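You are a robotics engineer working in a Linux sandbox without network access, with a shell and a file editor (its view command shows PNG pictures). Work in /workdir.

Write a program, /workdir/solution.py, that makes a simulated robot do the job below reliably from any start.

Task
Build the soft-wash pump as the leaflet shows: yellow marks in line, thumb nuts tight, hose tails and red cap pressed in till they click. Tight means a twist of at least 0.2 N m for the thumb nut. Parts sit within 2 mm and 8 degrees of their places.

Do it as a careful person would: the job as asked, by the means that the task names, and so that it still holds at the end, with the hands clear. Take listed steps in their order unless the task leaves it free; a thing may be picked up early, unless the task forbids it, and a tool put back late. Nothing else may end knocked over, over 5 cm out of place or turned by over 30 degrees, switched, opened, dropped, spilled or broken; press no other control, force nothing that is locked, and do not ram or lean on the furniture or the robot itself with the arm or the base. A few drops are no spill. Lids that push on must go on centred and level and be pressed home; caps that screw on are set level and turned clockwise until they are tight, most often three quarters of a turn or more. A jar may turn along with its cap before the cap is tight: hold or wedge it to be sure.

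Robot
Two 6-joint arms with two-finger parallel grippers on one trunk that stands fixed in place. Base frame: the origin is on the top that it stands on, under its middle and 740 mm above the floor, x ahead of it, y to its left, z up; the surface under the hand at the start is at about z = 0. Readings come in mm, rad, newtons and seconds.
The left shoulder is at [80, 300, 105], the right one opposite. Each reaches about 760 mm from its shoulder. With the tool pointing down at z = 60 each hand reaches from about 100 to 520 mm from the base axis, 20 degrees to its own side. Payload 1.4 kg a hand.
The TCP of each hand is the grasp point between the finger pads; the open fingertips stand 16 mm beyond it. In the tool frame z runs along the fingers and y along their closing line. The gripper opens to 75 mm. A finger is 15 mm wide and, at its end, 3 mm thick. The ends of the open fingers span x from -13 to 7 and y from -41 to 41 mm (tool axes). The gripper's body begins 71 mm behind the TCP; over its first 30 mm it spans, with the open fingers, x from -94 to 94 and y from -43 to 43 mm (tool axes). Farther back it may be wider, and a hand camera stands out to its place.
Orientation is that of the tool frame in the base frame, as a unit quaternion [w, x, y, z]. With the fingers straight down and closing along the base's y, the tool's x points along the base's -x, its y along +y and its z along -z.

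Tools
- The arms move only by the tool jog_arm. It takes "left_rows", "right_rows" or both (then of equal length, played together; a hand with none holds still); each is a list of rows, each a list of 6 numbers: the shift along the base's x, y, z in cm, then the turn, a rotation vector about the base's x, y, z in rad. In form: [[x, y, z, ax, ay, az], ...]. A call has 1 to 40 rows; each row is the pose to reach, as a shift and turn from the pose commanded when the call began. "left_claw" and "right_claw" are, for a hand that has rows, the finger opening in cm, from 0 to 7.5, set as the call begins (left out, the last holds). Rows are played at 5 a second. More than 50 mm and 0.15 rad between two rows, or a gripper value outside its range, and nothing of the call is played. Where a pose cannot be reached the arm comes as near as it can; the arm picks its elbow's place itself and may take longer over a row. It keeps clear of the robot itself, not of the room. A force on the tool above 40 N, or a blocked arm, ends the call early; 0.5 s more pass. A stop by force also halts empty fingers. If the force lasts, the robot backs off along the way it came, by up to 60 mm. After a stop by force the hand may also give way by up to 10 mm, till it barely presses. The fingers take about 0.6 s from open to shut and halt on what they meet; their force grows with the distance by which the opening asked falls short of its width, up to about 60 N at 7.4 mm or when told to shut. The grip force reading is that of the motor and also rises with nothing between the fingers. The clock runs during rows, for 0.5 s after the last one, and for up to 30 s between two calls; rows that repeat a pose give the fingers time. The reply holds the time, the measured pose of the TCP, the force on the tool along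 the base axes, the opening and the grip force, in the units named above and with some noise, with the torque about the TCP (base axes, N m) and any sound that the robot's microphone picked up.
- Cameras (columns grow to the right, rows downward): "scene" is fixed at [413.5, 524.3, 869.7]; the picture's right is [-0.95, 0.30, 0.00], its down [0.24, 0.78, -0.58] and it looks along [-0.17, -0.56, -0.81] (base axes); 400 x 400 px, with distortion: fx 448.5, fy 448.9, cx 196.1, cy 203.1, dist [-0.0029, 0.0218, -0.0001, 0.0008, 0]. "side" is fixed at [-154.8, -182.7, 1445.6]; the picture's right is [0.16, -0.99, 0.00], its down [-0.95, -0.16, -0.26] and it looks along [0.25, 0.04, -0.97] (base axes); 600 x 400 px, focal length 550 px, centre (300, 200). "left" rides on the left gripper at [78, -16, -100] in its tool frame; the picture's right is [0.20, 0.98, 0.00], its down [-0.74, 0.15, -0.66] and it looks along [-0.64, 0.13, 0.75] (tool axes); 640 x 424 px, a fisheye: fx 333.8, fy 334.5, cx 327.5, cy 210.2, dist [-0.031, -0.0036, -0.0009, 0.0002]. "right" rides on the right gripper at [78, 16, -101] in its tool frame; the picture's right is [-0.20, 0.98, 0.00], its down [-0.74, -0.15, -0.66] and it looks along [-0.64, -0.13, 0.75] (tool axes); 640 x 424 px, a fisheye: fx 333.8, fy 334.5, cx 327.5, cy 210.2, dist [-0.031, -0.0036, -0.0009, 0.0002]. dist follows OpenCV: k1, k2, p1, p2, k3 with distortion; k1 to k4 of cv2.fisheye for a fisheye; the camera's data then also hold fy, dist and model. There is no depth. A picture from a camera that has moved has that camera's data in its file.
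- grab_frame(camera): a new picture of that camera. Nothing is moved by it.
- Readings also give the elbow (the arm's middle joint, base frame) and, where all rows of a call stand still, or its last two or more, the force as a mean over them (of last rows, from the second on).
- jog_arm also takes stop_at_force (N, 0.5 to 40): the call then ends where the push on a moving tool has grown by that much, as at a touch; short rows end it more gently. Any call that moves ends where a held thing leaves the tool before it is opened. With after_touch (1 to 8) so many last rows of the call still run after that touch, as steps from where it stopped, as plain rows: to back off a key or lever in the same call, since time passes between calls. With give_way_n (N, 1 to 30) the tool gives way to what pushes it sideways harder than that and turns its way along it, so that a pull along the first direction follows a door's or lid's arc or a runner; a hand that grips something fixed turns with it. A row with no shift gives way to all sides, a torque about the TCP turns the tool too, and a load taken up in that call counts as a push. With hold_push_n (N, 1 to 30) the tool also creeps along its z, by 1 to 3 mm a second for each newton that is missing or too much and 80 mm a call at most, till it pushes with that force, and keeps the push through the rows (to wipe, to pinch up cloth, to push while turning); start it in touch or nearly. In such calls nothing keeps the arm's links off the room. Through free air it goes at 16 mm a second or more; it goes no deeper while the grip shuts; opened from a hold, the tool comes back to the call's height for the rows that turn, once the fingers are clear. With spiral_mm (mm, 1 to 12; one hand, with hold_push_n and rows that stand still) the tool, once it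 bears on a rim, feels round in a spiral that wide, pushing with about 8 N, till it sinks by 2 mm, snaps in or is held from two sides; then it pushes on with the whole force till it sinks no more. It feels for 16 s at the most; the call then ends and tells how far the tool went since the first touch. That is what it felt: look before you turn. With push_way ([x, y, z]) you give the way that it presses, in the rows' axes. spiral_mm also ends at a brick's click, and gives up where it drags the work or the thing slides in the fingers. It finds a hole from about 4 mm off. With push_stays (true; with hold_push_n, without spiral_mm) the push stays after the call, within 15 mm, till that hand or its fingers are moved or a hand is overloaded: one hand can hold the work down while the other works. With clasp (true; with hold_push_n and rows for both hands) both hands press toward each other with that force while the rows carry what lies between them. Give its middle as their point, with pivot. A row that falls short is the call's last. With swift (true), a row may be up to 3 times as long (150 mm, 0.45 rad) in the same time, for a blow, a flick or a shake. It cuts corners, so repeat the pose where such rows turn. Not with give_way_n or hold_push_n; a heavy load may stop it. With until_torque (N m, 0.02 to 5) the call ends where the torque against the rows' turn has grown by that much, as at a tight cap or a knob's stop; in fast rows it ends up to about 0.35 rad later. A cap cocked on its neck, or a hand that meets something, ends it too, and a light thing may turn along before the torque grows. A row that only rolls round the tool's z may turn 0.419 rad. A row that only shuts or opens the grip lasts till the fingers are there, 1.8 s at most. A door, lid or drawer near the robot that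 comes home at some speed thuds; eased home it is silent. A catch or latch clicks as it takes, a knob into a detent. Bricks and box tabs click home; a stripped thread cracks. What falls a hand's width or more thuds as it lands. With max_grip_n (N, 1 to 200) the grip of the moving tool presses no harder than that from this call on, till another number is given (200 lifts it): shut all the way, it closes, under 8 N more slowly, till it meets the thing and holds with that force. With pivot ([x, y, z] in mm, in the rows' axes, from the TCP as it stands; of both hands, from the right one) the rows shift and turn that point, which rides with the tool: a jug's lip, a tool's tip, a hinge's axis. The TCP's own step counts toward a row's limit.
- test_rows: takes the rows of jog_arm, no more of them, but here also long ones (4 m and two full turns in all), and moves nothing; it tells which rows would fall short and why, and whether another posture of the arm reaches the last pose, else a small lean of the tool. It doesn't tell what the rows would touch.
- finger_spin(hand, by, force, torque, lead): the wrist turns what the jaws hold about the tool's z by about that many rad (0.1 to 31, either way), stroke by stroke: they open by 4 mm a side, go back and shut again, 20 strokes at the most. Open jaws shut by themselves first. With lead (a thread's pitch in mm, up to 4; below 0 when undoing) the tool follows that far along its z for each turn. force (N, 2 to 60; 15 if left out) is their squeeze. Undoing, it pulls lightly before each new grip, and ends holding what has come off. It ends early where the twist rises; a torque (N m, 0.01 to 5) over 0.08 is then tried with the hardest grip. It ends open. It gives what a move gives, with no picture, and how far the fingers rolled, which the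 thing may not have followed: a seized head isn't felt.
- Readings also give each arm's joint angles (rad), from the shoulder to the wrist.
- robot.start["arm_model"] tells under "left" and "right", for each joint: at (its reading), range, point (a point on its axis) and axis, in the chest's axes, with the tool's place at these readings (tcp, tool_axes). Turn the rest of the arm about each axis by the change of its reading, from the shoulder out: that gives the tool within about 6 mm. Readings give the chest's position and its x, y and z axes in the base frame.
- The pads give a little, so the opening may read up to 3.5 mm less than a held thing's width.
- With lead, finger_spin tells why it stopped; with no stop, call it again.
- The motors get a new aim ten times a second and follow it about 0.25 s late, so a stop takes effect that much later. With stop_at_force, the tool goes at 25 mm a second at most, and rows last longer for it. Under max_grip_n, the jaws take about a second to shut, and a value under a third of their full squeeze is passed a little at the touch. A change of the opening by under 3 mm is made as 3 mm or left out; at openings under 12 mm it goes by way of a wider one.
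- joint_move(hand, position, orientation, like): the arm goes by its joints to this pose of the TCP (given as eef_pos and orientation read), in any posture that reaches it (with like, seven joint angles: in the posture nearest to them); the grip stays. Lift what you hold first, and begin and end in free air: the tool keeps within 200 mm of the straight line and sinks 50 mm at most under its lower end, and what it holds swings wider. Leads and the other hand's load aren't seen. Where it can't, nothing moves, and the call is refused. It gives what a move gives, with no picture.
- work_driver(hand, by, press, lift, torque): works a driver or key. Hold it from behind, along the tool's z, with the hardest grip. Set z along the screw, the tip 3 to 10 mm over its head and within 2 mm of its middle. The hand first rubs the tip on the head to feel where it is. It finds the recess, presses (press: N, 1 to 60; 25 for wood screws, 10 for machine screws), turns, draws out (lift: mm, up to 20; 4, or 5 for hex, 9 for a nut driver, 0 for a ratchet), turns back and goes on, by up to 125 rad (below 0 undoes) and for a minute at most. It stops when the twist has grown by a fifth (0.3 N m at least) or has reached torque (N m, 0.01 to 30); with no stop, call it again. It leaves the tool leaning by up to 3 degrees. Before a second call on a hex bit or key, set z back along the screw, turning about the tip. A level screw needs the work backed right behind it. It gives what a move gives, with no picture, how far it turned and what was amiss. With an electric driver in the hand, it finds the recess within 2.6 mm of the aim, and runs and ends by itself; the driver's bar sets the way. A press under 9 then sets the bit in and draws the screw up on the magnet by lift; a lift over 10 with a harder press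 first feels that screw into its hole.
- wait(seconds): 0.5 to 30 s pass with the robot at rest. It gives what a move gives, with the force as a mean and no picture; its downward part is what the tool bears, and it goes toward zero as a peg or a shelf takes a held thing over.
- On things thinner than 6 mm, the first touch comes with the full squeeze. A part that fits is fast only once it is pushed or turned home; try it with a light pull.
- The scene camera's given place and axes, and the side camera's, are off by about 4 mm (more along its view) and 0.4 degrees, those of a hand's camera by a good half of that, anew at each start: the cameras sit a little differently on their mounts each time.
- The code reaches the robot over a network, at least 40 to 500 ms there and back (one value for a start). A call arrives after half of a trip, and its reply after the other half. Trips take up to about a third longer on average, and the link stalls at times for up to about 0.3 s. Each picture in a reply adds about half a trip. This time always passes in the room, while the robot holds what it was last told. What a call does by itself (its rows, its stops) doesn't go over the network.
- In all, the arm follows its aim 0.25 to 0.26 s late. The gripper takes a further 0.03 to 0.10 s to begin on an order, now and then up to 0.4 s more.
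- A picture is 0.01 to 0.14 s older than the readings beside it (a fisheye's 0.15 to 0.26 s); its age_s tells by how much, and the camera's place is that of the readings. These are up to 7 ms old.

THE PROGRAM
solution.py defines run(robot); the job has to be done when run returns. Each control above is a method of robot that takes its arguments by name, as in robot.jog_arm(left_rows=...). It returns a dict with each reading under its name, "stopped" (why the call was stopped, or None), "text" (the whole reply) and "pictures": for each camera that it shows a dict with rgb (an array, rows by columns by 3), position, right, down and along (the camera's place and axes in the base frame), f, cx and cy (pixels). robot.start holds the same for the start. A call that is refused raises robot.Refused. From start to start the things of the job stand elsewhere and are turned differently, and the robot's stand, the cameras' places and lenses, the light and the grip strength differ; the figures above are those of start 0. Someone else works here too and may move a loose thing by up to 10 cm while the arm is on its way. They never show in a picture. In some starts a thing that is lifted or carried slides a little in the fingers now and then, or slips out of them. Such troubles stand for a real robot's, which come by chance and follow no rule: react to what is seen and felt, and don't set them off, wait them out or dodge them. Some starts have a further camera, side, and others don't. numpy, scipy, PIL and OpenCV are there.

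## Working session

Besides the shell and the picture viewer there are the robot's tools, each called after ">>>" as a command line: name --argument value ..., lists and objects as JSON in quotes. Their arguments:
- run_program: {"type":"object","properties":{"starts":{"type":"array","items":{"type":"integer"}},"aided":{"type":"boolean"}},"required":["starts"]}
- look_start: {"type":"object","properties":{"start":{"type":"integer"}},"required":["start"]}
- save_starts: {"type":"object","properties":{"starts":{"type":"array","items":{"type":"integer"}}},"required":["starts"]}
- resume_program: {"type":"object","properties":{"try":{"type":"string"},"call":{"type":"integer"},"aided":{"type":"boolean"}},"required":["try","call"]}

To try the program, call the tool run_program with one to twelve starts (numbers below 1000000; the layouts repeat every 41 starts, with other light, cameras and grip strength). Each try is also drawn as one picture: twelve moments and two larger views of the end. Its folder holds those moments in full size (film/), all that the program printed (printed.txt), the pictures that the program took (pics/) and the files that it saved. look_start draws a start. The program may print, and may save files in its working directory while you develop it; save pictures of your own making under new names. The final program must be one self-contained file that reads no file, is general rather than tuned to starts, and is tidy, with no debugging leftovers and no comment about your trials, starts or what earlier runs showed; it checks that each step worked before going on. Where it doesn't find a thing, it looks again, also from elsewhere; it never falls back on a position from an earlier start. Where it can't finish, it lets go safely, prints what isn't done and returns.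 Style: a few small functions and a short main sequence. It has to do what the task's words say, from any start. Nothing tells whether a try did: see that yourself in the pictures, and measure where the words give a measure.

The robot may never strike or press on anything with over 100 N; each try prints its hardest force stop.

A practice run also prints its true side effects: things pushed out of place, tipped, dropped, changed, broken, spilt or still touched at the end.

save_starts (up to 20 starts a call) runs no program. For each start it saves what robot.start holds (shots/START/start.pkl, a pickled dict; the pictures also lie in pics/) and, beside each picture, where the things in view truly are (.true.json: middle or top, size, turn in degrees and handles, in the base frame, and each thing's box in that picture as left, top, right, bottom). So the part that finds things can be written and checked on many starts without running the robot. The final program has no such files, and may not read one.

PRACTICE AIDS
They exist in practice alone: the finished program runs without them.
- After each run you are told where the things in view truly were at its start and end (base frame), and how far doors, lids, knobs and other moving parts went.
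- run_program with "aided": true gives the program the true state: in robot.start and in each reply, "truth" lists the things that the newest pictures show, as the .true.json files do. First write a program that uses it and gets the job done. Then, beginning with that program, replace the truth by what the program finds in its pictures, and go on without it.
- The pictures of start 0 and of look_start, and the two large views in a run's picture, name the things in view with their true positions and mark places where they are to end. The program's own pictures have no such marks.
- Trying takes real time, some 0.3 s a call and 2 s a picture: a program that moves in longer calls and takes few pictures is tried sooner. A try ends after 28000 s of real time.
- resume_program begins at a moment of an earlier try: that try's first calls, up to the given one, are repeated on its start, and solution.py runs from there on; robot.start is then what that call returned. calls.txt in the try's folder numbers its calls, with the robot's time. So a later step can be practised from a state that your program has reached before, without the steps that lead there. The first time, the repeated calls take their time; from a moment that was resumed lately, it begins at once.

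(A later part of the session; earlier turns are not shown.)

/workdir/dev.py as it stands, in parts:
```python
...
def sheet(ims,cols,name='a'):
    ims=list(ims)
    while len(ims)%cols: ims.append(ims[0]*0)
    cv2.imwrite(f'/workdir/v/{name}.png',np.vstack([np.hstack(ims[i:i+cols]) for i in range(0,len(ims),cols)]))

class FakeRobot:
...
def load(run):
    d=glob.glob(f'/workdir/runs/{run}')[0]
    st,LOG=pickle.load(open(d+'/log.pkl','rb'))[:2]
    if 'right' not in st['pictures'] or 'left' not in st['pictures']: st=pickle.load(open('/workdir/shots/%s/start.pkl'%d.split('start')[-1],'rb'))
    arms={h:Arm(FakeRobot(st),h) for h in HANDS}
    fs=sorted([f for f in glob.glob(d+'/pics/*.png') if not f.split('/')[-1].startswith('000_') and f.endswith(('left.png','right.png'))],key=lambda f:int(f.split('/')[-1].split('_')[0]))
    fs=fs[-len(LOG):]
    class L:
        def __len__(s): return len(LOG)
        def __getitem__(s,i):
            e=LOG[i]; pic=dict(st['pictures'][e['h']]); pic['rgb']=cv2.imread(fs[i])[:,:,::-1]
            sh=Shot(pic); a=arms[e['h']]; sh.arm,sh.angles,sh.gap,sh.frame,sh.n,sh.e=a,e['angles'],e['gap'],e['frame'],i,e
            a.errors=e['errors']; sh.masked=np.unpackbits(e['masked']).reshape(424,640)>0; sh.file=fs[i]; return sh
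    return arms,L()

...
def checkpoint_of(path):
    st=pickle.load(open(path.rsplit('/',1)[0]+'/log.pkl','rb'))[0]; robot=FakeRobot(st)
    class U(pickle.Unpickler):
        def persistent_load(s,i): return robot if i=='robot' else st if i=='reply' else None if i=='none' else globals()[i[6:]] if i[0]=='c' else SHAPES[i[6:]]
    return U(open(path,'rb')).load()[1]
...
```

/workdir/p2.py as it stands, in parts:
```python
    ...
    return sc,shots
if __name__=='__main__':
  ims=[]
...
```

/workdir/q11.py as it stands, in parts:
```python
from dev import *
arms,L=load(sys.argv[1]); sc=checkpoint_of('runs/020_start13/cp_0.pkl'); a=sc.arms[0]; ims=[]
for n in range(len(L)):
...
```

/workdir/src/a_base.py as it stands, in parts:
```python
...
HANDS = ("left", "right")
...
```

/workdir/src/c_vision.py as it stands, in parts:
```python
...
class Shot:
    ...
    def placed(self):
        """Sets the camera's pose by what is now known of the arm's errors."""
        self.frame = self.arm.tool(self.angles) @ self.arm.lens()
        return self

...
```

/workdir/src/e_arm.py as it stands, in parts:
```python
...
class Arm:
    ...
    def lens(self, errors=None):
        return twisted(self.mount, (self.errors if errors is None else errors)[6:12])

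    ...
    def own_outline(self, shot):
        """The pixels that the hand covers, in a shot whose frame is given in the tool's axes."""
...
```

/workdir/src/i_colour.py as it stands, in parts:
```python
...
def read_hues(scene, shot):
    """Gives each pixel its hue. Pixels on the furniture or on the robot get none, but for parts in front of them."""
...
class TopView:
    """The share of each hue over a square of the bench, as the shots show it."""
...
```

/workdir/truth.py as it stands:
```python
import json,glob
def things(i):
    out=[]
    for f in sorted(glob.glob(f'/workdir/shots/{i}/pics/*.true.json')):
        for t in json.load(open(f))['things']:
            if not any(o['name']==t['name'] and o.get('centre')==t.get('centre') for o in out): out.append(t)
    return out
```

>>> run_program --starts '[0,2,3,5,6,7,8,9,10,11,12,14]' --aided true

```text
start 0: the program ran to its end; ended at 295 s after 114 calls; force stops 0; side effects: none; picture: runs/031_start0/film.png
truly, at the start (base frame, mm): cam bearing middle [169.0, -188.0, 6.0], turned 81.0 degrees; drive housing middle [132.0, -71.0, 10.0], turned -18.0 degrees; diaphragm plate middle [184.0, 131.0, 8.0], turned -32.0 degrees; diaphragm piston middle [439.0, -160.0, 8.0], turned -177.0 degrees; inlet valve middle [90.0, -172.0, 8.0], turned -23.0 degrees; diaphragm piston middle [249.0, -56.0, 8.0], turned -21.0 degrees; inlet valve middle [205.0, -330.0, 8.0], turned 149.0 degrees; diaphragm piston middle [297.0, -492.0, 8.0], turned 52.0 degrees; inlet valve middle [218.0, -169.0, 8.0], turned 17.0 degrees; valve plate middle [419.0, 39.0, 15.0], turned -80.0 degrees; outlet valve middle [290.0, 22.0, 8.0], turned 2.0 degrees; pump cover middle [357.0, 222.0, 22.0],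 turned 23.0 degrees; thumb nut middle [385.0, -214.0, 13.0], turned -133.0 degrees; thumb nut middle [114.0, -223.0, 13.0], turned 93.0 degrees; thumb nut middle [303.0, -468.0, 13.0], turned -104.0 degrees; hose tail middle [530.0, -379.0, 8.0], turned 0.0 degrees
truly, at the end (base frame, mm): cam bearing middle [169.0, -188.0, 6.0], turned 81.0 degrees; drive housing middle [132.0, -71.0, 10.0], turned -18.0 degrees; diaphragm plate middle [184.0, 131.0, 8.0], turned -32.0 degrees; diaphragm piston middle [439.0, -160.0, 8.0], turned -177.0 degrees; inlet valve middle [90.0, -172.0, 8.0], turned -23.0 degrees; diaphragm piston middle [249.0, -56.0, 8.0], turned -21.0 degrees; inlet valve middle [205.0, -330.0, 8.0], turned 149.0 degrees; diaphragm piston middle [297.0, -492.0, 8.0], turned 52.0 degrees; inlet valve middle [218.0, -169.0, 8.0], turned 17.0 degrees; valve plate middle [419.0, 39.0, 15.0], turned -80.0 degrees; outlet valve middle [290.0, 22.0, 8.0], turned 2.0 degrees; pump cover middle [357.0, 222.0, 22.0], turned 23.0 degrees; thumb nut middle [385.0, -214.0, 13.0], turned -133.0 degrees; thumb nut middle [114.0, -223.0, 13.0], turned 93.0 degrees; thumb nut middle [303.0, -468.0, 13.0], turned -104.0 degrees; hose tail middle [530.0, -379.0, 8.0], turned 0.0 degrees

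start 2: the program ran to its end; ended at 289 s after 113 calls; force stops 0; side effects: none; picture: runs/031_start2/film.png
truly, at the start (base frame, mm): cam bearing middle [422.0, -403.0, 6.0], turned 145.0 degrees; drive housing middle [115.0, 104.0, 10.0], turned -78.0 degrees; diaphragm plate middle [200.0, 284.0, 8.0], turned -1.0 degrees; diaphragm piston middle [175.0, -310.0, 8.0], turned 103.0 degrees; inlet valve middle [250.0, -124.0, 8.0], turned -9.0 degrees; diaphragm piston middle [176.0, -23.0, 8.0], turned -99.0 degrees; inlet valve middle [135.0, -62.0, 8.0], turned 176.0 degrees; diaphragm piston middle [179.0, -153.0, 8.0], turned 41.0 degrees; inlet valve middle [273.0, -82.0, 8.0], turned -128.0 degrees; valve plate middle [394.0, 148.0, 15.0], turned -77.0 degrees; outlet valve middle [484.0, -56.0, 8.0], turned -59.0 degrees; pump cover middle [482.0, 331.0, 22.0], turned -15.0 degrees; thumb nut middle [264.0, 80.0, 13.0], turned 63.0 degrees; thumb nut middle [237.0, -10.0, 13.0], turned -153.0 degrees; thumb nut middle [487.0, -326.0, 13.0], turned 133.0 degrees; hose tail middle [441.0, -1.0, 8.0], turned 4.0 degrees
truly, at the end (base frame, mm): cam bearing middle [422.0, -403.0, 6.0], turned 145.0 degrees; drive housing middle [115.0, 104.0, 10.0], turned -78.0 degrees; diaphragm plate middle [200.0, 284.0, 8.0], turned -1.0 degrees; diaphragm piston middle [175.0, -310.0, 8.0], turned 103.0 degrees; inlet valve middle [250.0, -124.0, 8.0], turned -9.0 degrees; diaphragm piston middle [176.0, -23.0, 8.0], turned -99.0 degrees; inlet valve middle [135.0, -62.0, 8.0], turned 176.0 degrees; diaphragm piston middle [179.0, -153.0, 8.0], turned 41.0 degrees; inlet valve middle [273.0, -82.0, 8.0], turned -128.0 degrees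; valve plate middle [394.0, 148.0, 15.0], turned -77.0 degrees; outlet valve middle [484.0, -56.0, 8.0], turned -59.0 degrees; pump cover middle [482.0, 331.0, 22.0], turned -15.0 degrees; thumb nut middle [264.0, 80.0, 13.0], turned 63.0 degrees; thumb nut middle [237.0, -10.0, 13.0], turned -153.0 degrees; thumb nut middle [487.0, -326.0, 13.0], turned 133.0 degrees; hose tail middle [441.0, -1.0, 8.0], turned 4.0 degrees

start 3: the program ran to its end; ended at 264 s after 112 calls; force stops 0; side effects: none; picture: runs/031_start3/film.png
truly, at the start (base frame, mm): cam bearing middle [292.0, -264.0, 6.0], turned 74.0 degrees; drive housing middle [138.0, 172.0, 10.0], turned -17.0 degrees; diaphragm plate middle [322.0, 451.0, 8.0], turned 81.0 degrees; diaphragm piston middle [410.0, -6.0, 8.0], turned -125.0 degrees; inlet valve middle [472.0, -126.0, 8.0], turned -131.0 degrees; diaphragm piston middle [145.0, -73.0, 8.0], turned -31.0 degrees; inlet valve middle [370.0, -308.0, 8.0], turned -7.0 degrees; diaphragm piston middle [249.0, 121.0, 8.0], turned 163.0 degrees; inlet valve middle [452.0, -21.0, 8.0], turned -102.0 degrees; valve plate middle [308.0, 248.0, 15.0], turned 100.0 degrees; outlet valve middle [93.0, -119.0, 8.0], turned -86.0 degrees; pump cover middle [546.0, 473.0, 22.0], turned 35.0 degrees; thumb nut middle [254.0, -141.0, 13.0], turned 107.0 degrees; thumb nut middle [455.0, 79.0, 13.0], turned -14.0 degrees; thumb nut middle [85.0, 8.0, 13.0], turned 137.0 degrees; hose tail middle [250.0, -32.0, 8.0], turned -145.0 degrees
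truly, at the end (base frame, mm): cam bearing middle [292.0, -264.0, 6.0], turned 74.0 degrees; drive housing middle [138.0, 172.0, 10.0], turned -17.0 degrees; diaphragm plate middle [322.0, 451.0, 8.0], turned 81.0 degrees; diaphragm piston middle [410.0, -6.0, 8.0], turned -125.0 degrees; inlet valve middle [472.0, -126.0, 8.0], turned -131.0 degrees; diaphragm piston middle [145.0, -73.0, 8.0], turned -31.0 degrees; inlet valve middle [370.0, -308.0, 8.0], turned -7.0 degrees; diaphragm piston middle [249.0, 121.0, 8.0], turned 163.0 degrees; inlet valve middle [452.0, -21.0, 8.0], turned -102.0 degrees; valve plate middle [308.0, 248.0, 15.0], turned 100.0 degrees; outlet valve middle [93.0, -119.0, 8.0], turned -86.0 degrees; pump cover middle [546.0, 473.0, 22.0], turned 35.0 degrees; thumb nut middle [254.0, -141.0, 13.0], turned 107.0 degrees; thumb nut middle [455.0, 79.0, 13.0], turned -14.0 degrees; thumb nut middle [85.0, 8.0, 13.0], turned 137.0 degrees; hose tail middle [250.0, -32.0, 8.0], turned -145.0 degrees

start 5: the program ran to its end; ended at 313 s after 110 calls; force stops 0; side effects: none; picture: runs/031_start5/film.png
truly, at the start (base frame, mm): cam bearing middle [221.0, -8.0, 6.0], turned 92.0 degrees; drive housing middle [285.0, 235.0, 10.0], turned -90.0 degrees; diaphragm plate middle [190.0, 390.0, 8.0], turned 172.0 degrees; diaphragm piston middle [116.0, 96.0, 8.0], turned -68.0 degrees; inlet valve middle [204.0, 168.0, 8.0], turned -78.0 degrees; diaphragm piston middle [505.0, -186.0, 8.0], turned -31.0 degrees; inlet valve middle [217.0, 133.0, 8.0], turned -156.0 degrees; diaphragm piston middle [230.0, 50.0, 8.0], turned 29.0 degrees; inlet valve middle [93.0, -119.0, 8.0], turned -111.0 degrees; valve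 plate middle [419.0, 266.0, 15.0], turned 111.0 degrees; outlet valve middle [164.0, 120.0, 8.0], turned 6.0 degrees; pump cover middle [551.0, 428.0, 22.0], turned -147.0 degrees; thumb nut middle [221.0, -66.0, 13.0], turned 113.0 degrees; thumb nut middle [466.0, -254.0, 13.0], turned 108.0 degrees; thumb nut middle [190.0, -136.0, 13.0], turned 61.0 degrees; hose tail middle [257.0, -263.0, 8.0], turned 86.0 degrees
truly, at the end (base frame, mm): cam bearing middle [221.0, -8.0, 6.0], turned 92.0 degrees; drive housing middle [285.0, 235.0, 10.0], turned -90.0 degrees; diaphragm plate middle [190.0, 390.0, 8.0], turned 172.0 degrees; diaphragm piston middle [116.0, 96.0, 8.0], turned -68.0 degrees; inlet valve middle [204.0, 168.0, 8.0], turned -78.0 degrees; diaphragm piston middle [505.0, -186.0, 8.0], turned -31.0 degrees; inlet valve middle [217.0, 133.0, 8.0], turned -156.0 degrees; diaphragm piston middle [230.0, 50.0, 8.0], turned 29.0 degrees; inlet valve middle [93.0, -119.0, 8.0], turned -111.0 degrees; valve plate middle [419.0, 266.0, 15.0], turned 111.0 degrees; outlet valve middle [164.0, 120.0, 8.0], turned 6.0 degrees; pump cover middle [551.0, 428.0, 22.0], turned -147.0 degrees; thumb nut middle [221.0, -66.0, 13.0], turned 113.0 degrees; thumb nut middle [466.0, -254.0, 13.0], turned 108.0 degrees; thumb nut middle [190.0, -136.0, 13.0], turned 61.0 degrees; hose tail middle [257.0, -263.0, 8.0], turned 86.0 degrees

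start 6: the program ran to its end; ended at 257 s after 107 calls; force stops 0; side effects: none; picture: runs/031_start6/film.png
truly, at the start (base frame, mm): cam bearing middle [241.0, -65.0, 6.0], turned -178.0 degrees; drive housing middle [216.0, 208.0, 10.0], turned 64.0 degrees; diaphragm plate middle [315.0, 478.0, 8.0], turned -119.0 degrees; diaphragm piston middle [186.0, 81.0, 8.0], turned 135.0 degrees; inlet valve middle [347.0, 231.0, 8.0], turned -5.0 degrees; diaphragm piston middle [293.0, -3.0, 8.0], turned 51.0 degrees; inlet valve middle [490.0, -31.0, 8.0], turned 160.0 degrees; diaphragm piston middle [251.0, -278.0, 8.0], turned 54.0 degrees; inlet valve middle [466.0, 86.0, 8.0], turned 8.0 degrees; valve plate middle [431.0, 247.0, 15.0], turned -96.0 degrees; outlet valve middle [257.0, 98.0, 8.0], turned 25.0 degrees; pump cover middle [505.0, 392.0, 22.0], turned -114.0 degrees; thumb nut middle [163.0, -209.0, 13.0], turned 166.0 degrees; thumb nut middle [456.0, -142.0, 13.0], turned -116.0 degrees; thumb nut middle [576.0, -204.0, 13.0], turned -177.0 degrees; hose tail middle [165.0, -69.0, 8.0], turned 118.0 degrees
truly, at the end (base frame, mm): cam bearing middle [241.0, -65.0, 6.0], turned -178.0 degrees; drive housing middle [216.0, 208.0, 10.0], turned 64.0 degrees; diaphragm plate middle [315.0, 478.0, 8.0], turned -119.0 degrees; diaphragm piston middle [186.0, 81.0, 8.0], turned 135.0 degrees; inlet valve middle [347.0, 231.0, 8.0], turned -5.0 degrees; diaphragm piston middle [293.0, -3.0, 8.0], turned 51.0 degrees; inlet valve middle [490.0, -31.0, 8.0], turned 160.0 degrees; diaphragm piston middle [251.0, -278.0, 8.0], turned 54.0 degrees; inlet valve middle [466.0, 86.0, 8.0], turned 8.0 degrees; valve plate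 middle [431.0, 247.0, 15.0], turned -96.0 degrees; outlet valve middle [257.0, 98.0, 8.0], turned 25.0 degrees; pump cover middle [505.0, 392.0, 22.0], turned -114.0 degrees; thumb nut middle [163.0, -209.0, 13.0], turned 166.0 degrees; thumb nut middle [456.0, -142.0, 13.0], turned -116.0 degrees; thumb nut middle [576.0, -204.0, 13.0], turned -177.0 degrees; hose tail middle [165.0, -69.0, 8.0], turned 118.0 degrees

start 7: the program ran to its end; ended at 254 s after 112 calls; force stops 0; side effects: none; picture: runs/031_start7/film.png
truly, at the start (base frame, mm): cam bearing middle [179.0, 158.0, 6.0], turned -94.0 degrees; drive housing middle [271.0, 217.0, 10.0], turned -85.0 degrees; diaphragm plate middle [205.0, 391.0, 8.0], turned -50.0 degrees; diaphragm piston middle [186.0, -186.0, 8.0], turned 56.0 degrees; inlet valve middle [141.0, 109.0, 8.0], turned 170.0 degrees; diaphragm piston middle [232.0, 109.0, 8.0], turned 12.0 degrees; inlet valve middle [219.0, -246.0, 8.0], turned -153.0 degrees; diaphragm piston middle [361.0, -281.0, 8.0], turned 177.0 degrees; inlet valve middle [264.0, 41.0, 8.0], turned -115.0 degrees; valve plate middle [407.0, 217.0, 15.0], turned -93.0 degrees; outlet valve middle [250.0, -16.0, 8.0], turned -112.0 degrees; pump cover middle [408.0, 409.0, 22.0], turned 10.0 degrees; thumb nut middle [528.0, -137.0, 13.0], turned -11.0 degrees; thumb nut middle [532.0, -187.0, 13.0], turned -100.0 degrees; thumb nut middle [223.0, -88.0, 13.0], turned 12.0 degrees; hose tail middle [124.0, -86.0, 8.0], turned 1.0 degrees
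truly, at the end (base frame, mm): cam bearing middle [179.0, 158.0, 6.0], turned -94.0 degrees; drive housing middle [271.0, 217.0, 10.0], turned -85.0 degrees; diaphragm plate middle [205.0, 391.0, 8.0], turned -50.0 degrees; diaphragm piston middle [186.0, -186.0, 8.0], turned 56.0 degrees; inlet valve middle [141.0, 109.0, 8.0], turned 170.0 degrees; diaphragm piston middle [232.0, 109.0, 8.0], turned 12.0 degrees; inlet valve middle [219.0, -246.0, 8.0], turned -153.0 degrees; diaphragm piston middle [361.0, -281.0, 8.0], turned 177.0 degrees; inlet valve middle [264.0, 41.0, 8.0], turned -115.0 degrees; valve plate middle [407.0, 217.0, 15.0], turned -93.0 degrees; outlet valve middle [250.0, -16.0, 8.0], turned -112.0 degrees; pump cover middle [408.0, 409.0, 22.0], turned 10.0 degrees; thumb nut middle [528.0, -137.0, 13.0], turned -11.0 degrees; thumb nut middle [532.0, -187.0, 13.0], turned -100.0 degrees; thumb nut middle [223.0, -88.0, 13.0], turned 12.0 degrees; hose tail middle [124.0, -86.0, 8.0], turned 1.0 degrees

start 8: the program ran to its end; ended at 277 s after 113 calls; force stops 0; side effects: none; picture: runs/031_start8/film.png
truly, at the start (base frame, mm): cam bearing middle [260.0, 139.0, 6.0], turned 173.0 degrees; drive housing middle [135.0, 112.0, 10.0], turned 171.0 degrees; diaphragm plate middle [272.0, 331.0, 8.0], turned 18.0 degrees; diaphragm piston middle [188.0, -24.0, 8.0], turned 101.0 degrees; inlet valve middle [459.0, -376.0, 8.0], turned 157.0 degrees; diaphragm piston middle [488.0, -58.0, 8.0], turned -86.0 degrees; inlet valve middle [341.0, 144.0, 8.0], turned 63.0 degrees; diaphragm piston middle [493.0, -97.0, 8.0], turned -53.0 degrees; inlet valve middle [477.0, -290.0, 8.0], turned 168.0 degrees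; valve plate middle [439.0, 152.0, 15.0], turned -101.0 degrees; outlet valve middle [219.0, -102.0, 8.0], turned 65.0 degrees; pump cover middle [472.0, 368.0, 22.0], turned -104.0 degrees; thumb nut middle [460.0, -151.0, 13.0], turned -17.0 degrees; thumb nut middle [289.0, -371.0, 13.0], turned -163.0 degrees; thumb nut middle [525.0, -353.0, 13.0], turned 57.0 degrees; hose tail middle [188.0, -296.0, 8.0], turned -133.0 degrees
truly, at the end (base frame, mm): cam bearing middle [260.0, 139.0, 6.0], turned 173.0 degrees; drive housing middle [135.0, 112.0, 10.0], turned 171.0 degrees; diaphragm plate middle [272.0, 331.0, 8.0], turned 18.0 degrees; diaphragm piston middle [188.0, -24.0, 8.0], turned 101.0 degrees; inlet valve middle [459.0, -376.0, 8.0], turned 157.0 degrees; inlet valve middle [341.0, 144.0, 8.0], turned 63.0 degrees; diaphragm piston middle [493.0, -97.0, 8.0], turned -53.0 degrees; inlet valve middle [477.0, -290.0, 8.0], turned 168.0 degrees; valve plate middle [439.0, 152.0, 15.0], turned -101.0 degrees; outlet valve middle [219.0, -102.0, 8.0], turned 65.0 degrees; pump cover middle [472.0, 368.0, 22.0], turned -104.0 degrees; thumb nut middle [460.0, -151.0, 13.0], turned -17.0 degrees; thumb nut middle [289.0, -371.0, 13.0], turned -163.0 degrees; thumb nut middle [525.0, -353.0, 13.0], turned 57.0 degrees; hose tail middle [188.0, -296.0, 8.0], turned -133.0 degrees; hose tail middle [329.0, -116.0, 8.0], turned -174.0 degrees

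start 9: the program ran to its end; ended at 255 s after 105 calls; force stops 0; side effects: none; picture: runs/031_start9/film.png
truly, at the start (base frame, mm): cam bearing middle [188.0, 198.0, 6.0], turned -88.0 degrees; drive housing middle [248.0, 329.0, 10.0], turned 158.0 degrees; diaphragm plate middle [258.0, 479.0, 8.0], turned 102.0 degrees; diaphragm piston middle [228.0, 73.0, 8.0], turned -76.0 degrees; inlet valve middle [279.0, 85.0, 8.0], turned 40.0 degrees; diaphragm piston middle [463.0, 98.0, 8.0], turned 142.0 degrees; inlet valve middle [210.0, -136.0, 8.0], turned -152.0 degrees; diaphragm piston middle [343.0, -182.0, 8.0], turned 148.0 degrees; inlet valve middle [194.0, 19.0, 8.0], turned 160.0 degrees; valve plate middle [429.0, 349.0, 15.0], turned -140.0 degrees; outlet valve middle [256.0, -26.0, 8.0], turned 86.0 degrees; pump cover middle [446.0, 518.0, 22.0], turned -54.0 degrees; thumb nut middle [472.0, 162.0, 13.0], turned 46.0 degrees; thumb nut middle [246.0, -92.0, 13.0], turned -179.0 degrees; thumb nut middle [100.0, 74.0, 13.0], turned 161.0 degrees; hose tail middle [539.0, -110.0, 8.0], turned 146.0 degrees
truly, at the end (base frame, mm): cam bearing middle [188.0, 198.0, 6.0], turned -88.0 degrees; drive housing middle [248.0, 329.0, 10.0], turned 158.0 degrees; diaphragm plate middle [258.0, 479.0, 8.0], turned 102.0 degrees; diaphragm piston middle [228.0, 73.0, 8.0], turned -76.0 degrees; inlet valve middle [279.0, 85.0, 8.0], turned 40.0 degrees; diaphragm piston middle [463.0, 98.0, 8.0], turned 142.0 degrees; inlet valve middle [210.0, -136.0, 8.0], turned -152.0 degrees; diaphragm piston middle [343.0, -182.0, 8.0], turned 148.0 degrees; inlet valve middle [194.0, 19.0, 8.0], turned 160.0 degrees; valve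 plate middle [429.0, 349.0, 15.0], turned -140.0 degrees; outlet valve middle [256.0, -26.0, 8.0], turned 86.0 degrees; pump cover middle [446.0, 518.0, 22.0], turned -54.0 degrees; thumb nut middle [472.0, 162.0, 13.0], turned 46.0 degrees; thumb nut middle [246.0, -92.0, 13.0], turned -179.0 degrees; thumb nut middle [100.0, 74.0, 13.0], turned 161.0 degrees; hose tail middle [539.0, -110.0, 8.0], turned 146.0 degrees

start 10: the program ran to its end; ended at 299 s after 108 calls; force stops 0; side effects: none; picture: runs/031_start10/film.png
truly, at the start (base frame, mm): cam bearing middle [225.0, -125.0, 6.0], turned -163.0 degrees; drive housing middle [174.0, 168.0, 10.0], turned -130.0 degrees; diaphragm plate middle [215.0, 382.0, 8.0], turned 29.0 degrees; diaphragm piston middle [486.0, -44.0, 8.0], turned 53.0 degrees; inlet valve middle [251.0, 59.0, 8.0], turned -85.0 degrees; diaphragm piston middle [489.0, 263.0, 8.0], turned 101.0 degrees; inlet valve middle [219.0, -34.0, 8.0], turned 96.0 degrees; diaphragm piston middle [313.0, 92.0, 8.0], turned -67.0 degrees; inlet valve middle [487.0, -145.0, 8.0], turned 21.0 degrees; valve plate middle [363.0, 357.0, 15.0], turned 175.0 degrees; outlet valve middle [208.0, 20.0, 8.0], turned 26.0 degrees; pump cover middle [494.0, 589.0, 22.0], turned 84.0 degrees; thumb nut middle [489.0, 6.0, 13.0], turned 26.0 degrees; thumb nut middle [454.0, 162.0, 13.0], turned 101.0 degrees; thumb nut middle [492.0, 108.0, 13.0], turned 114.0 degrees; hose tail middle [495.0, -95.0, 8.0], turned 17.0 degrees
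truly, at the end (base frame, mm): cam bearing middle [225.0, -125.0, 6.0], turned -163.0 degrees; drive housing middle [174.0, 168.0, 10.0], turned -130.0 degrees; diaphragm plate middle [215.0, 382.0, 8.0], turned 29.0 degrees; diaphragm piston middle [486.0, -44.0, 8.0], turned 53.0 degrees; inlet valve middle [251.0, 59.0, 8.0], turned -85.0 degrees; diaphragm piston middle [489.0, 263.0, 8.0], turned 101.0 degrees; inlet valve middle [219.0, -34.0, 8.0], turned 96.0 degrees; diaphragm piston middle [313.0, 92.0, 8.0], turned -67.0 degrees; inlet valve middle [487.0, -145.0, 8.0], turned 21.0 degrees; valve plate middle [363.0, 357.0, 15.0], turned 175.0 degrees; outlet valve middle [208.0, 20.0, 8.0], turned 26.0 degrees; pump cover middle [494.0, 589.0, 22.0], turned 84.0 degrees; thumb nut middle [489.0, 6.0, 13.0], turned 26.0 degrees; thumb nut middle [454.0, 162.0, 13.0], turned 101.0 degrees; thumb nut middle [492.0, 108.0, 13.0], turned 114.0 degrees; hose tail middle [495.0, -95.0, 8.0], turned 17.0 degrees

start 11: the program ran to its end; ended at 263 s after 112 calls; force stops 0; side effects: none; picture: runs/031_start11/film.png
truly, at the start (base frame, mm): cam bearing middle [307.0, 202.0, 6.0], turned 9.0 degrees; drive housing middle [214.0, 172.0, 10.0], turned -81.0 degrees; diaphragm plate middle [190.0, 324.0, 8.0], turned -89.0 degrees; diaphragm piston middle [200.0, 71.0, 8.0], turned 7.0 degrees; inlet valve middle [243.0, -268.0, 8.0], turned -131.0 degrees; diaphragm piston middle [516.0, -182.0, 8.0], turned 67.0 degrees; inlet valve middle [480.0, -74.0, 8.0], turned -42.0 degrees; diaphragm piston middle [189.0, -175.0, 8.0], turned -54.0 degrees; inlet valve middle [235.0, -37.0, 8.0], turned 174.0 degrees; valve plate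 middle [426.0, 247.0, 15.0], turned -69.0 degrees; outlet valve middle [245.0, 14.0, 8.0], turned 115.0 degrees; pump cover middle [482.0, 447.0, 22.0], turned 11.0 degrees; thumb nut middle [71.0, -72.0, 13.0], turned -155.0 degrees; thumb nut middle [467.0, -328.0, 13.0], turned -178.0 degrees; thumb nut middle [291.0, -25.0, 13.0], turned -132.0 degrees; hose tail middle [192.0, 20.0, 8.0], turned 91.0 degrees
truly, at the end (base frame, mm): cam bearing middle [307.0, 202.0, 6.0], turned 9.0 degrees; drive housing middle [214.0, 172.0, 10.0], turned -81.0 degrees; diaphragm plate middle [190.0, 324.0, 8.0], turned -89.0 degrees; diaphragm piston middle [200.0, 71.0, 8.0], turned 7.0 degrees; inlet valve middle [243.0, -268.0, 8.0], turned -131.0 degrees; diaphragm piston middle [516.0, -182.0, 8.0], turned 67.0 degrees; inlet valve middle [480.0, -74.0, 8.0], turned -42.0 degrees; diaphragm piston middle [189.0, -175.0, 8.0], turned -54.0 degrees; inlet valve middle [235.0, -37.0, 8.0], turned 174.0 degrees; valve plate middle [426.0, 247.0, 15.0], turned -69.0 degrees; outlet valve middle [245.0, 14.0, 8.0], turned 115.0 degrees; pump cover middle [482.0, 447.0, 22.0], turned 11.0 degrees; thumb nut middle [71.0, -72.0, 13.0], turned -155.0 degrees; thumb nut middle [467.0, -328.0, 13.0], turned -178.0 degrees; thumb nut middle [291.0, -25.0, 13.0], turned -132.0 degrees; hose tail middle [192.0, 20.0, 8.0], turned 91.0 degrees

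start 12: the program ran to its end; ended at 267 s after 109 calls; force stops 0; side effects: none; picture: runs/031_start12/film.png
truly, at the start (base frame, mm): cam bearing middle [435.0, -180.0, 6.0], turned 10.0 degrees; drive housing middle [227.0, 269.0, 10.0], turned -14.0 degrees; diaphragm plate middle [265.0, 496.0, 8.0], turned 119.0 degrees; diaphragm piston middle [173.0, -33.0, 8.0], turned -58.0 degrees; inlet valve middle [462.0, 176.0, 8.0], turned 174.0 degrees; diaphragm piston middle [506.0, -130.0, 8.0], turned -139.0 degrees; inlet valve middle [487.0, -81.0, 8.0], turned 58.0 degrees; diaphragm piston middle [180.0, -150.0, 8.0], turned 15.0 degrees; inlet valve middle [229.0, -89.0, 8.0], turned -45.0 degrees; valve plate middle [412.0, 346.0, 15.0], turned -85.0 degrees; outlet valve middle [247.0, 179.0, 8.0], turned 91.0 degrees; pump cover middle [493.0, 500.0, 22.0], turned -66.0 degrees; thumb nut middle [539.0, -84.0, 13.0], turned 160.0 degrees; thumb nut middle [464.0, 243.0, 13.0], turned 8.0 degrees; thumb nut middle [217.0, 130.0, 13.0], turned 34.0 degrees; hose tail middle [365.0, 42.0, 25.0], turned -81.0 degrees
truly, at the end (base frame, mm): cam bearing middle [435.0, -180.0, 6.0], turned 10.0 degrees; drive housing middle [227.0, 269.0, 10.0], turned -14.0 degrees; diaphragm plate middle [265.0, 496.0, 8.0], turned 119.0 degrees; diaphragm piston middle [173.0, -33.0, 8.0], turned -58.0 degrees; inlet valve middle [462.0, 176.0, 8.0], turned 174.0 degrees; diaphragm piston middle [506.0, -130.0, 8.0], turned -139.0 degrees; inlet valve middle [487.0, -81.0, 8.0], turned 58.0 degrees; diaphragm piston middle [180.0, -150.0, 8.0], turned 15.0 degrees; inlet valve middle [229.0, -89.0, 8.0], turned -45.0 degrees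; valve plate middle [412.0, 346.0, 15.0], turned -85.0 degrees; outlet valve middle [247.0, 179.0, 8.0], turned 91.0 degrees; pump cover middle [493.0, 500.0, 22.0], turned -66.0 degrees; thumb nut middle [539.0, -84.0, 13.0], turned 160.0 degrees; thumb nut middle [464.0, 243.0, 13.0], turned 8.0 degrees; thumb nut middle [217.0, 130.0, 13.0], turned 34.0 degrees; hose tail middle [365.0, 42.0, 25.0], turned -81.0 degrees

start 14: the program ran to its end; ended at 249 s after 111 calls; force stops 0; side effects: none; picture: runs/031_start14/film.png
truly, at the start (base frame, mm): cam bearing middle [465.0, -177.0, 6.0], turned -76.0 degrees; drive housing middle [155.0, -48.0, 10.0], turned 31.0 degrees; diaphragm plate middle [113.0, 113.0, 8.0], turned 56.0 degrees; diaphragm piston middle [386.0, -466.0, 8.0], turned 78.0 degrees; inlet valve middle [256.0, 10.0, 8.0], turned 90.0 degrees; diaphragm piston middle [133.0, -324.0, 8.0], turned 39.0 degrees; inlet valve middle [348.0, -477.0, 8.0], turned 64.0 degrees; diaphragm piston middle [216.0, -150.0, 8.0], turned 36.0 degrees; inlet valve middle [236.0, -204.0, 8.0], turned 130.0 degrees; valve plate middle [440.0, 41.0, 15.0], turned -113.0 degrees; outlet valve middle [497.0, -303.0, 8.0], turned 87.0 degrees; pump cover middle [431.0, 230.0, 22.0], turned -3.0 degrees; thumb nut middle [474.0, -424.0, 13.0], turned 98.0 degrees; thumb nut middle [164.0, -209.0, 13.0], turned -168.0 degrees; thumb nut middle [457.0, -309.0, 13.0], turned 74.0 degrees; hose tail middle [524.0, -364.0, 8.0], turned -144.0 degrees
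truly, at the end (base frame, mm): cam bearing middle [465.0, -177.0, 6.0], turned -76.0 degrees; drive housing middle [155.0, -48.0, 10.0], turned 31.0 degrees; diaphragm plate middle [113.0, 113.0, 8.0], turned 56.0 degrees; diaphragm piston middle [386.0, -466.0, 8.0], turned 78.0 degrees; inlet valve middle [256.0, 10.0, 8.0], turned 90.0 degrees; diaphragm piston middle [133.0, -324.0, 8.0], turned 39.0 degrees; inlet valve middle [348.0, -477.0, 8.0], turned 64.0 degrees; diaphragm piston middle [216.0, -150.0, 8.0], turned 36.0 degrees; inlet valve middle [236.0, -204.0, 8.0], turned 130.0 degrees; valve plate middle [440.0, 41.0, 15.0], turned -113.0 degrees; outlet valve middle [497.0, -303.0, 8.0], turned 87.0 degrees; pump cover middle [431.0, 230.0, 22.0], turned -3.0 degrees; thumb nut middle [474.0, -424.0, 13.0], turned 98.0 degrees; thumb nut middle [164.0, -209.0, 13.0], turned -168.0 degrees; thumb nut middle [457.0, -309.0, 13.0], turned 74.0 degrees; hose tail middle [524.0, -364.0, 8.0], turned -144.0 degrees
```

```bash
cd /workdir && cat > d1.py <<'E'
from dev import *
from truth import things
def survey_of(run):
    d=glob.glob(f'/workdir/runs/{run}')[0]; sc=checkpoint_of(d+'/cp_0.pkl'); arms,L=load(run); shots=[]
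    for i in range(len(L)):
        if L[i].e.get('note')=='survey':
            s=L[i]; s.arm=sc.arms[HANDS.index(s.e['h'])]; s.others=s.e['others']; g=s.arm.gap; s.arm.gap=s.gap
            s.frame=s.arm.lens(); s.masked=s.arm.own_outline(s); s.arm.gap=g; s.placed(); read_hues(sc,s); shots.append(s)
    T=things(int(d.split('start')[-1])%41)
    for s in shots:
        t=s.e['truth'] or []; t=t['things'] if isinstance(t,dict) else t
        for x in t:
            if not any(o['name']==x['name'] and np.abs(np.subtract(o['centre'],x['centre'])).max()<5 for o in T): T.append(x)
    return sc,shots,T
COL=np.array([(40,70,40),(230,230,230),(0,255,0),(255,90,0),(0,220,255),(0,120,255),(0,0,255)],np.float32)
RUNS=[f'031_start{i}' for i in (0,2,3,5,6,7,8,9,10,11,12,14)]+[f'020_start{i}' for i in (1,4,13)]
def top_image(v):
    im=(v.votes[...,None]*COL[:,None,None]).sum(0)/np.maximum(v.seen,0.5)[...,None]
    return im
if __name__=='__main__':
    ims=[]
    for r in RUNS[int(sys.argv[1]):int(sys.argv[2])]:
        sc,shots,T=survey_of(r); v=TopView(shots,(300,0),690); im=top_image(v).astype(np.uint8).copy()
        for t in T:
            c=((np.array(t['centre'][:2])-v.places[0,0,:2])/3).round().astype(int); cv2.circle(im,(int(c[1]),int(c[0])),7,(255,0,255),1)
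        im=np.ascontiguousarray(im[115:355][::-1,::-1]); cv2.putText(im,r[4:]+' %d'%len(T),(3,12),0,0.42,(0,255,255),1); ims.append(im)
    sheet(ims,3)
E
time python3 d1.py 0 15
```

```text
real	0m31.372s
user	0m53.413s
sys	0m0.627s
```

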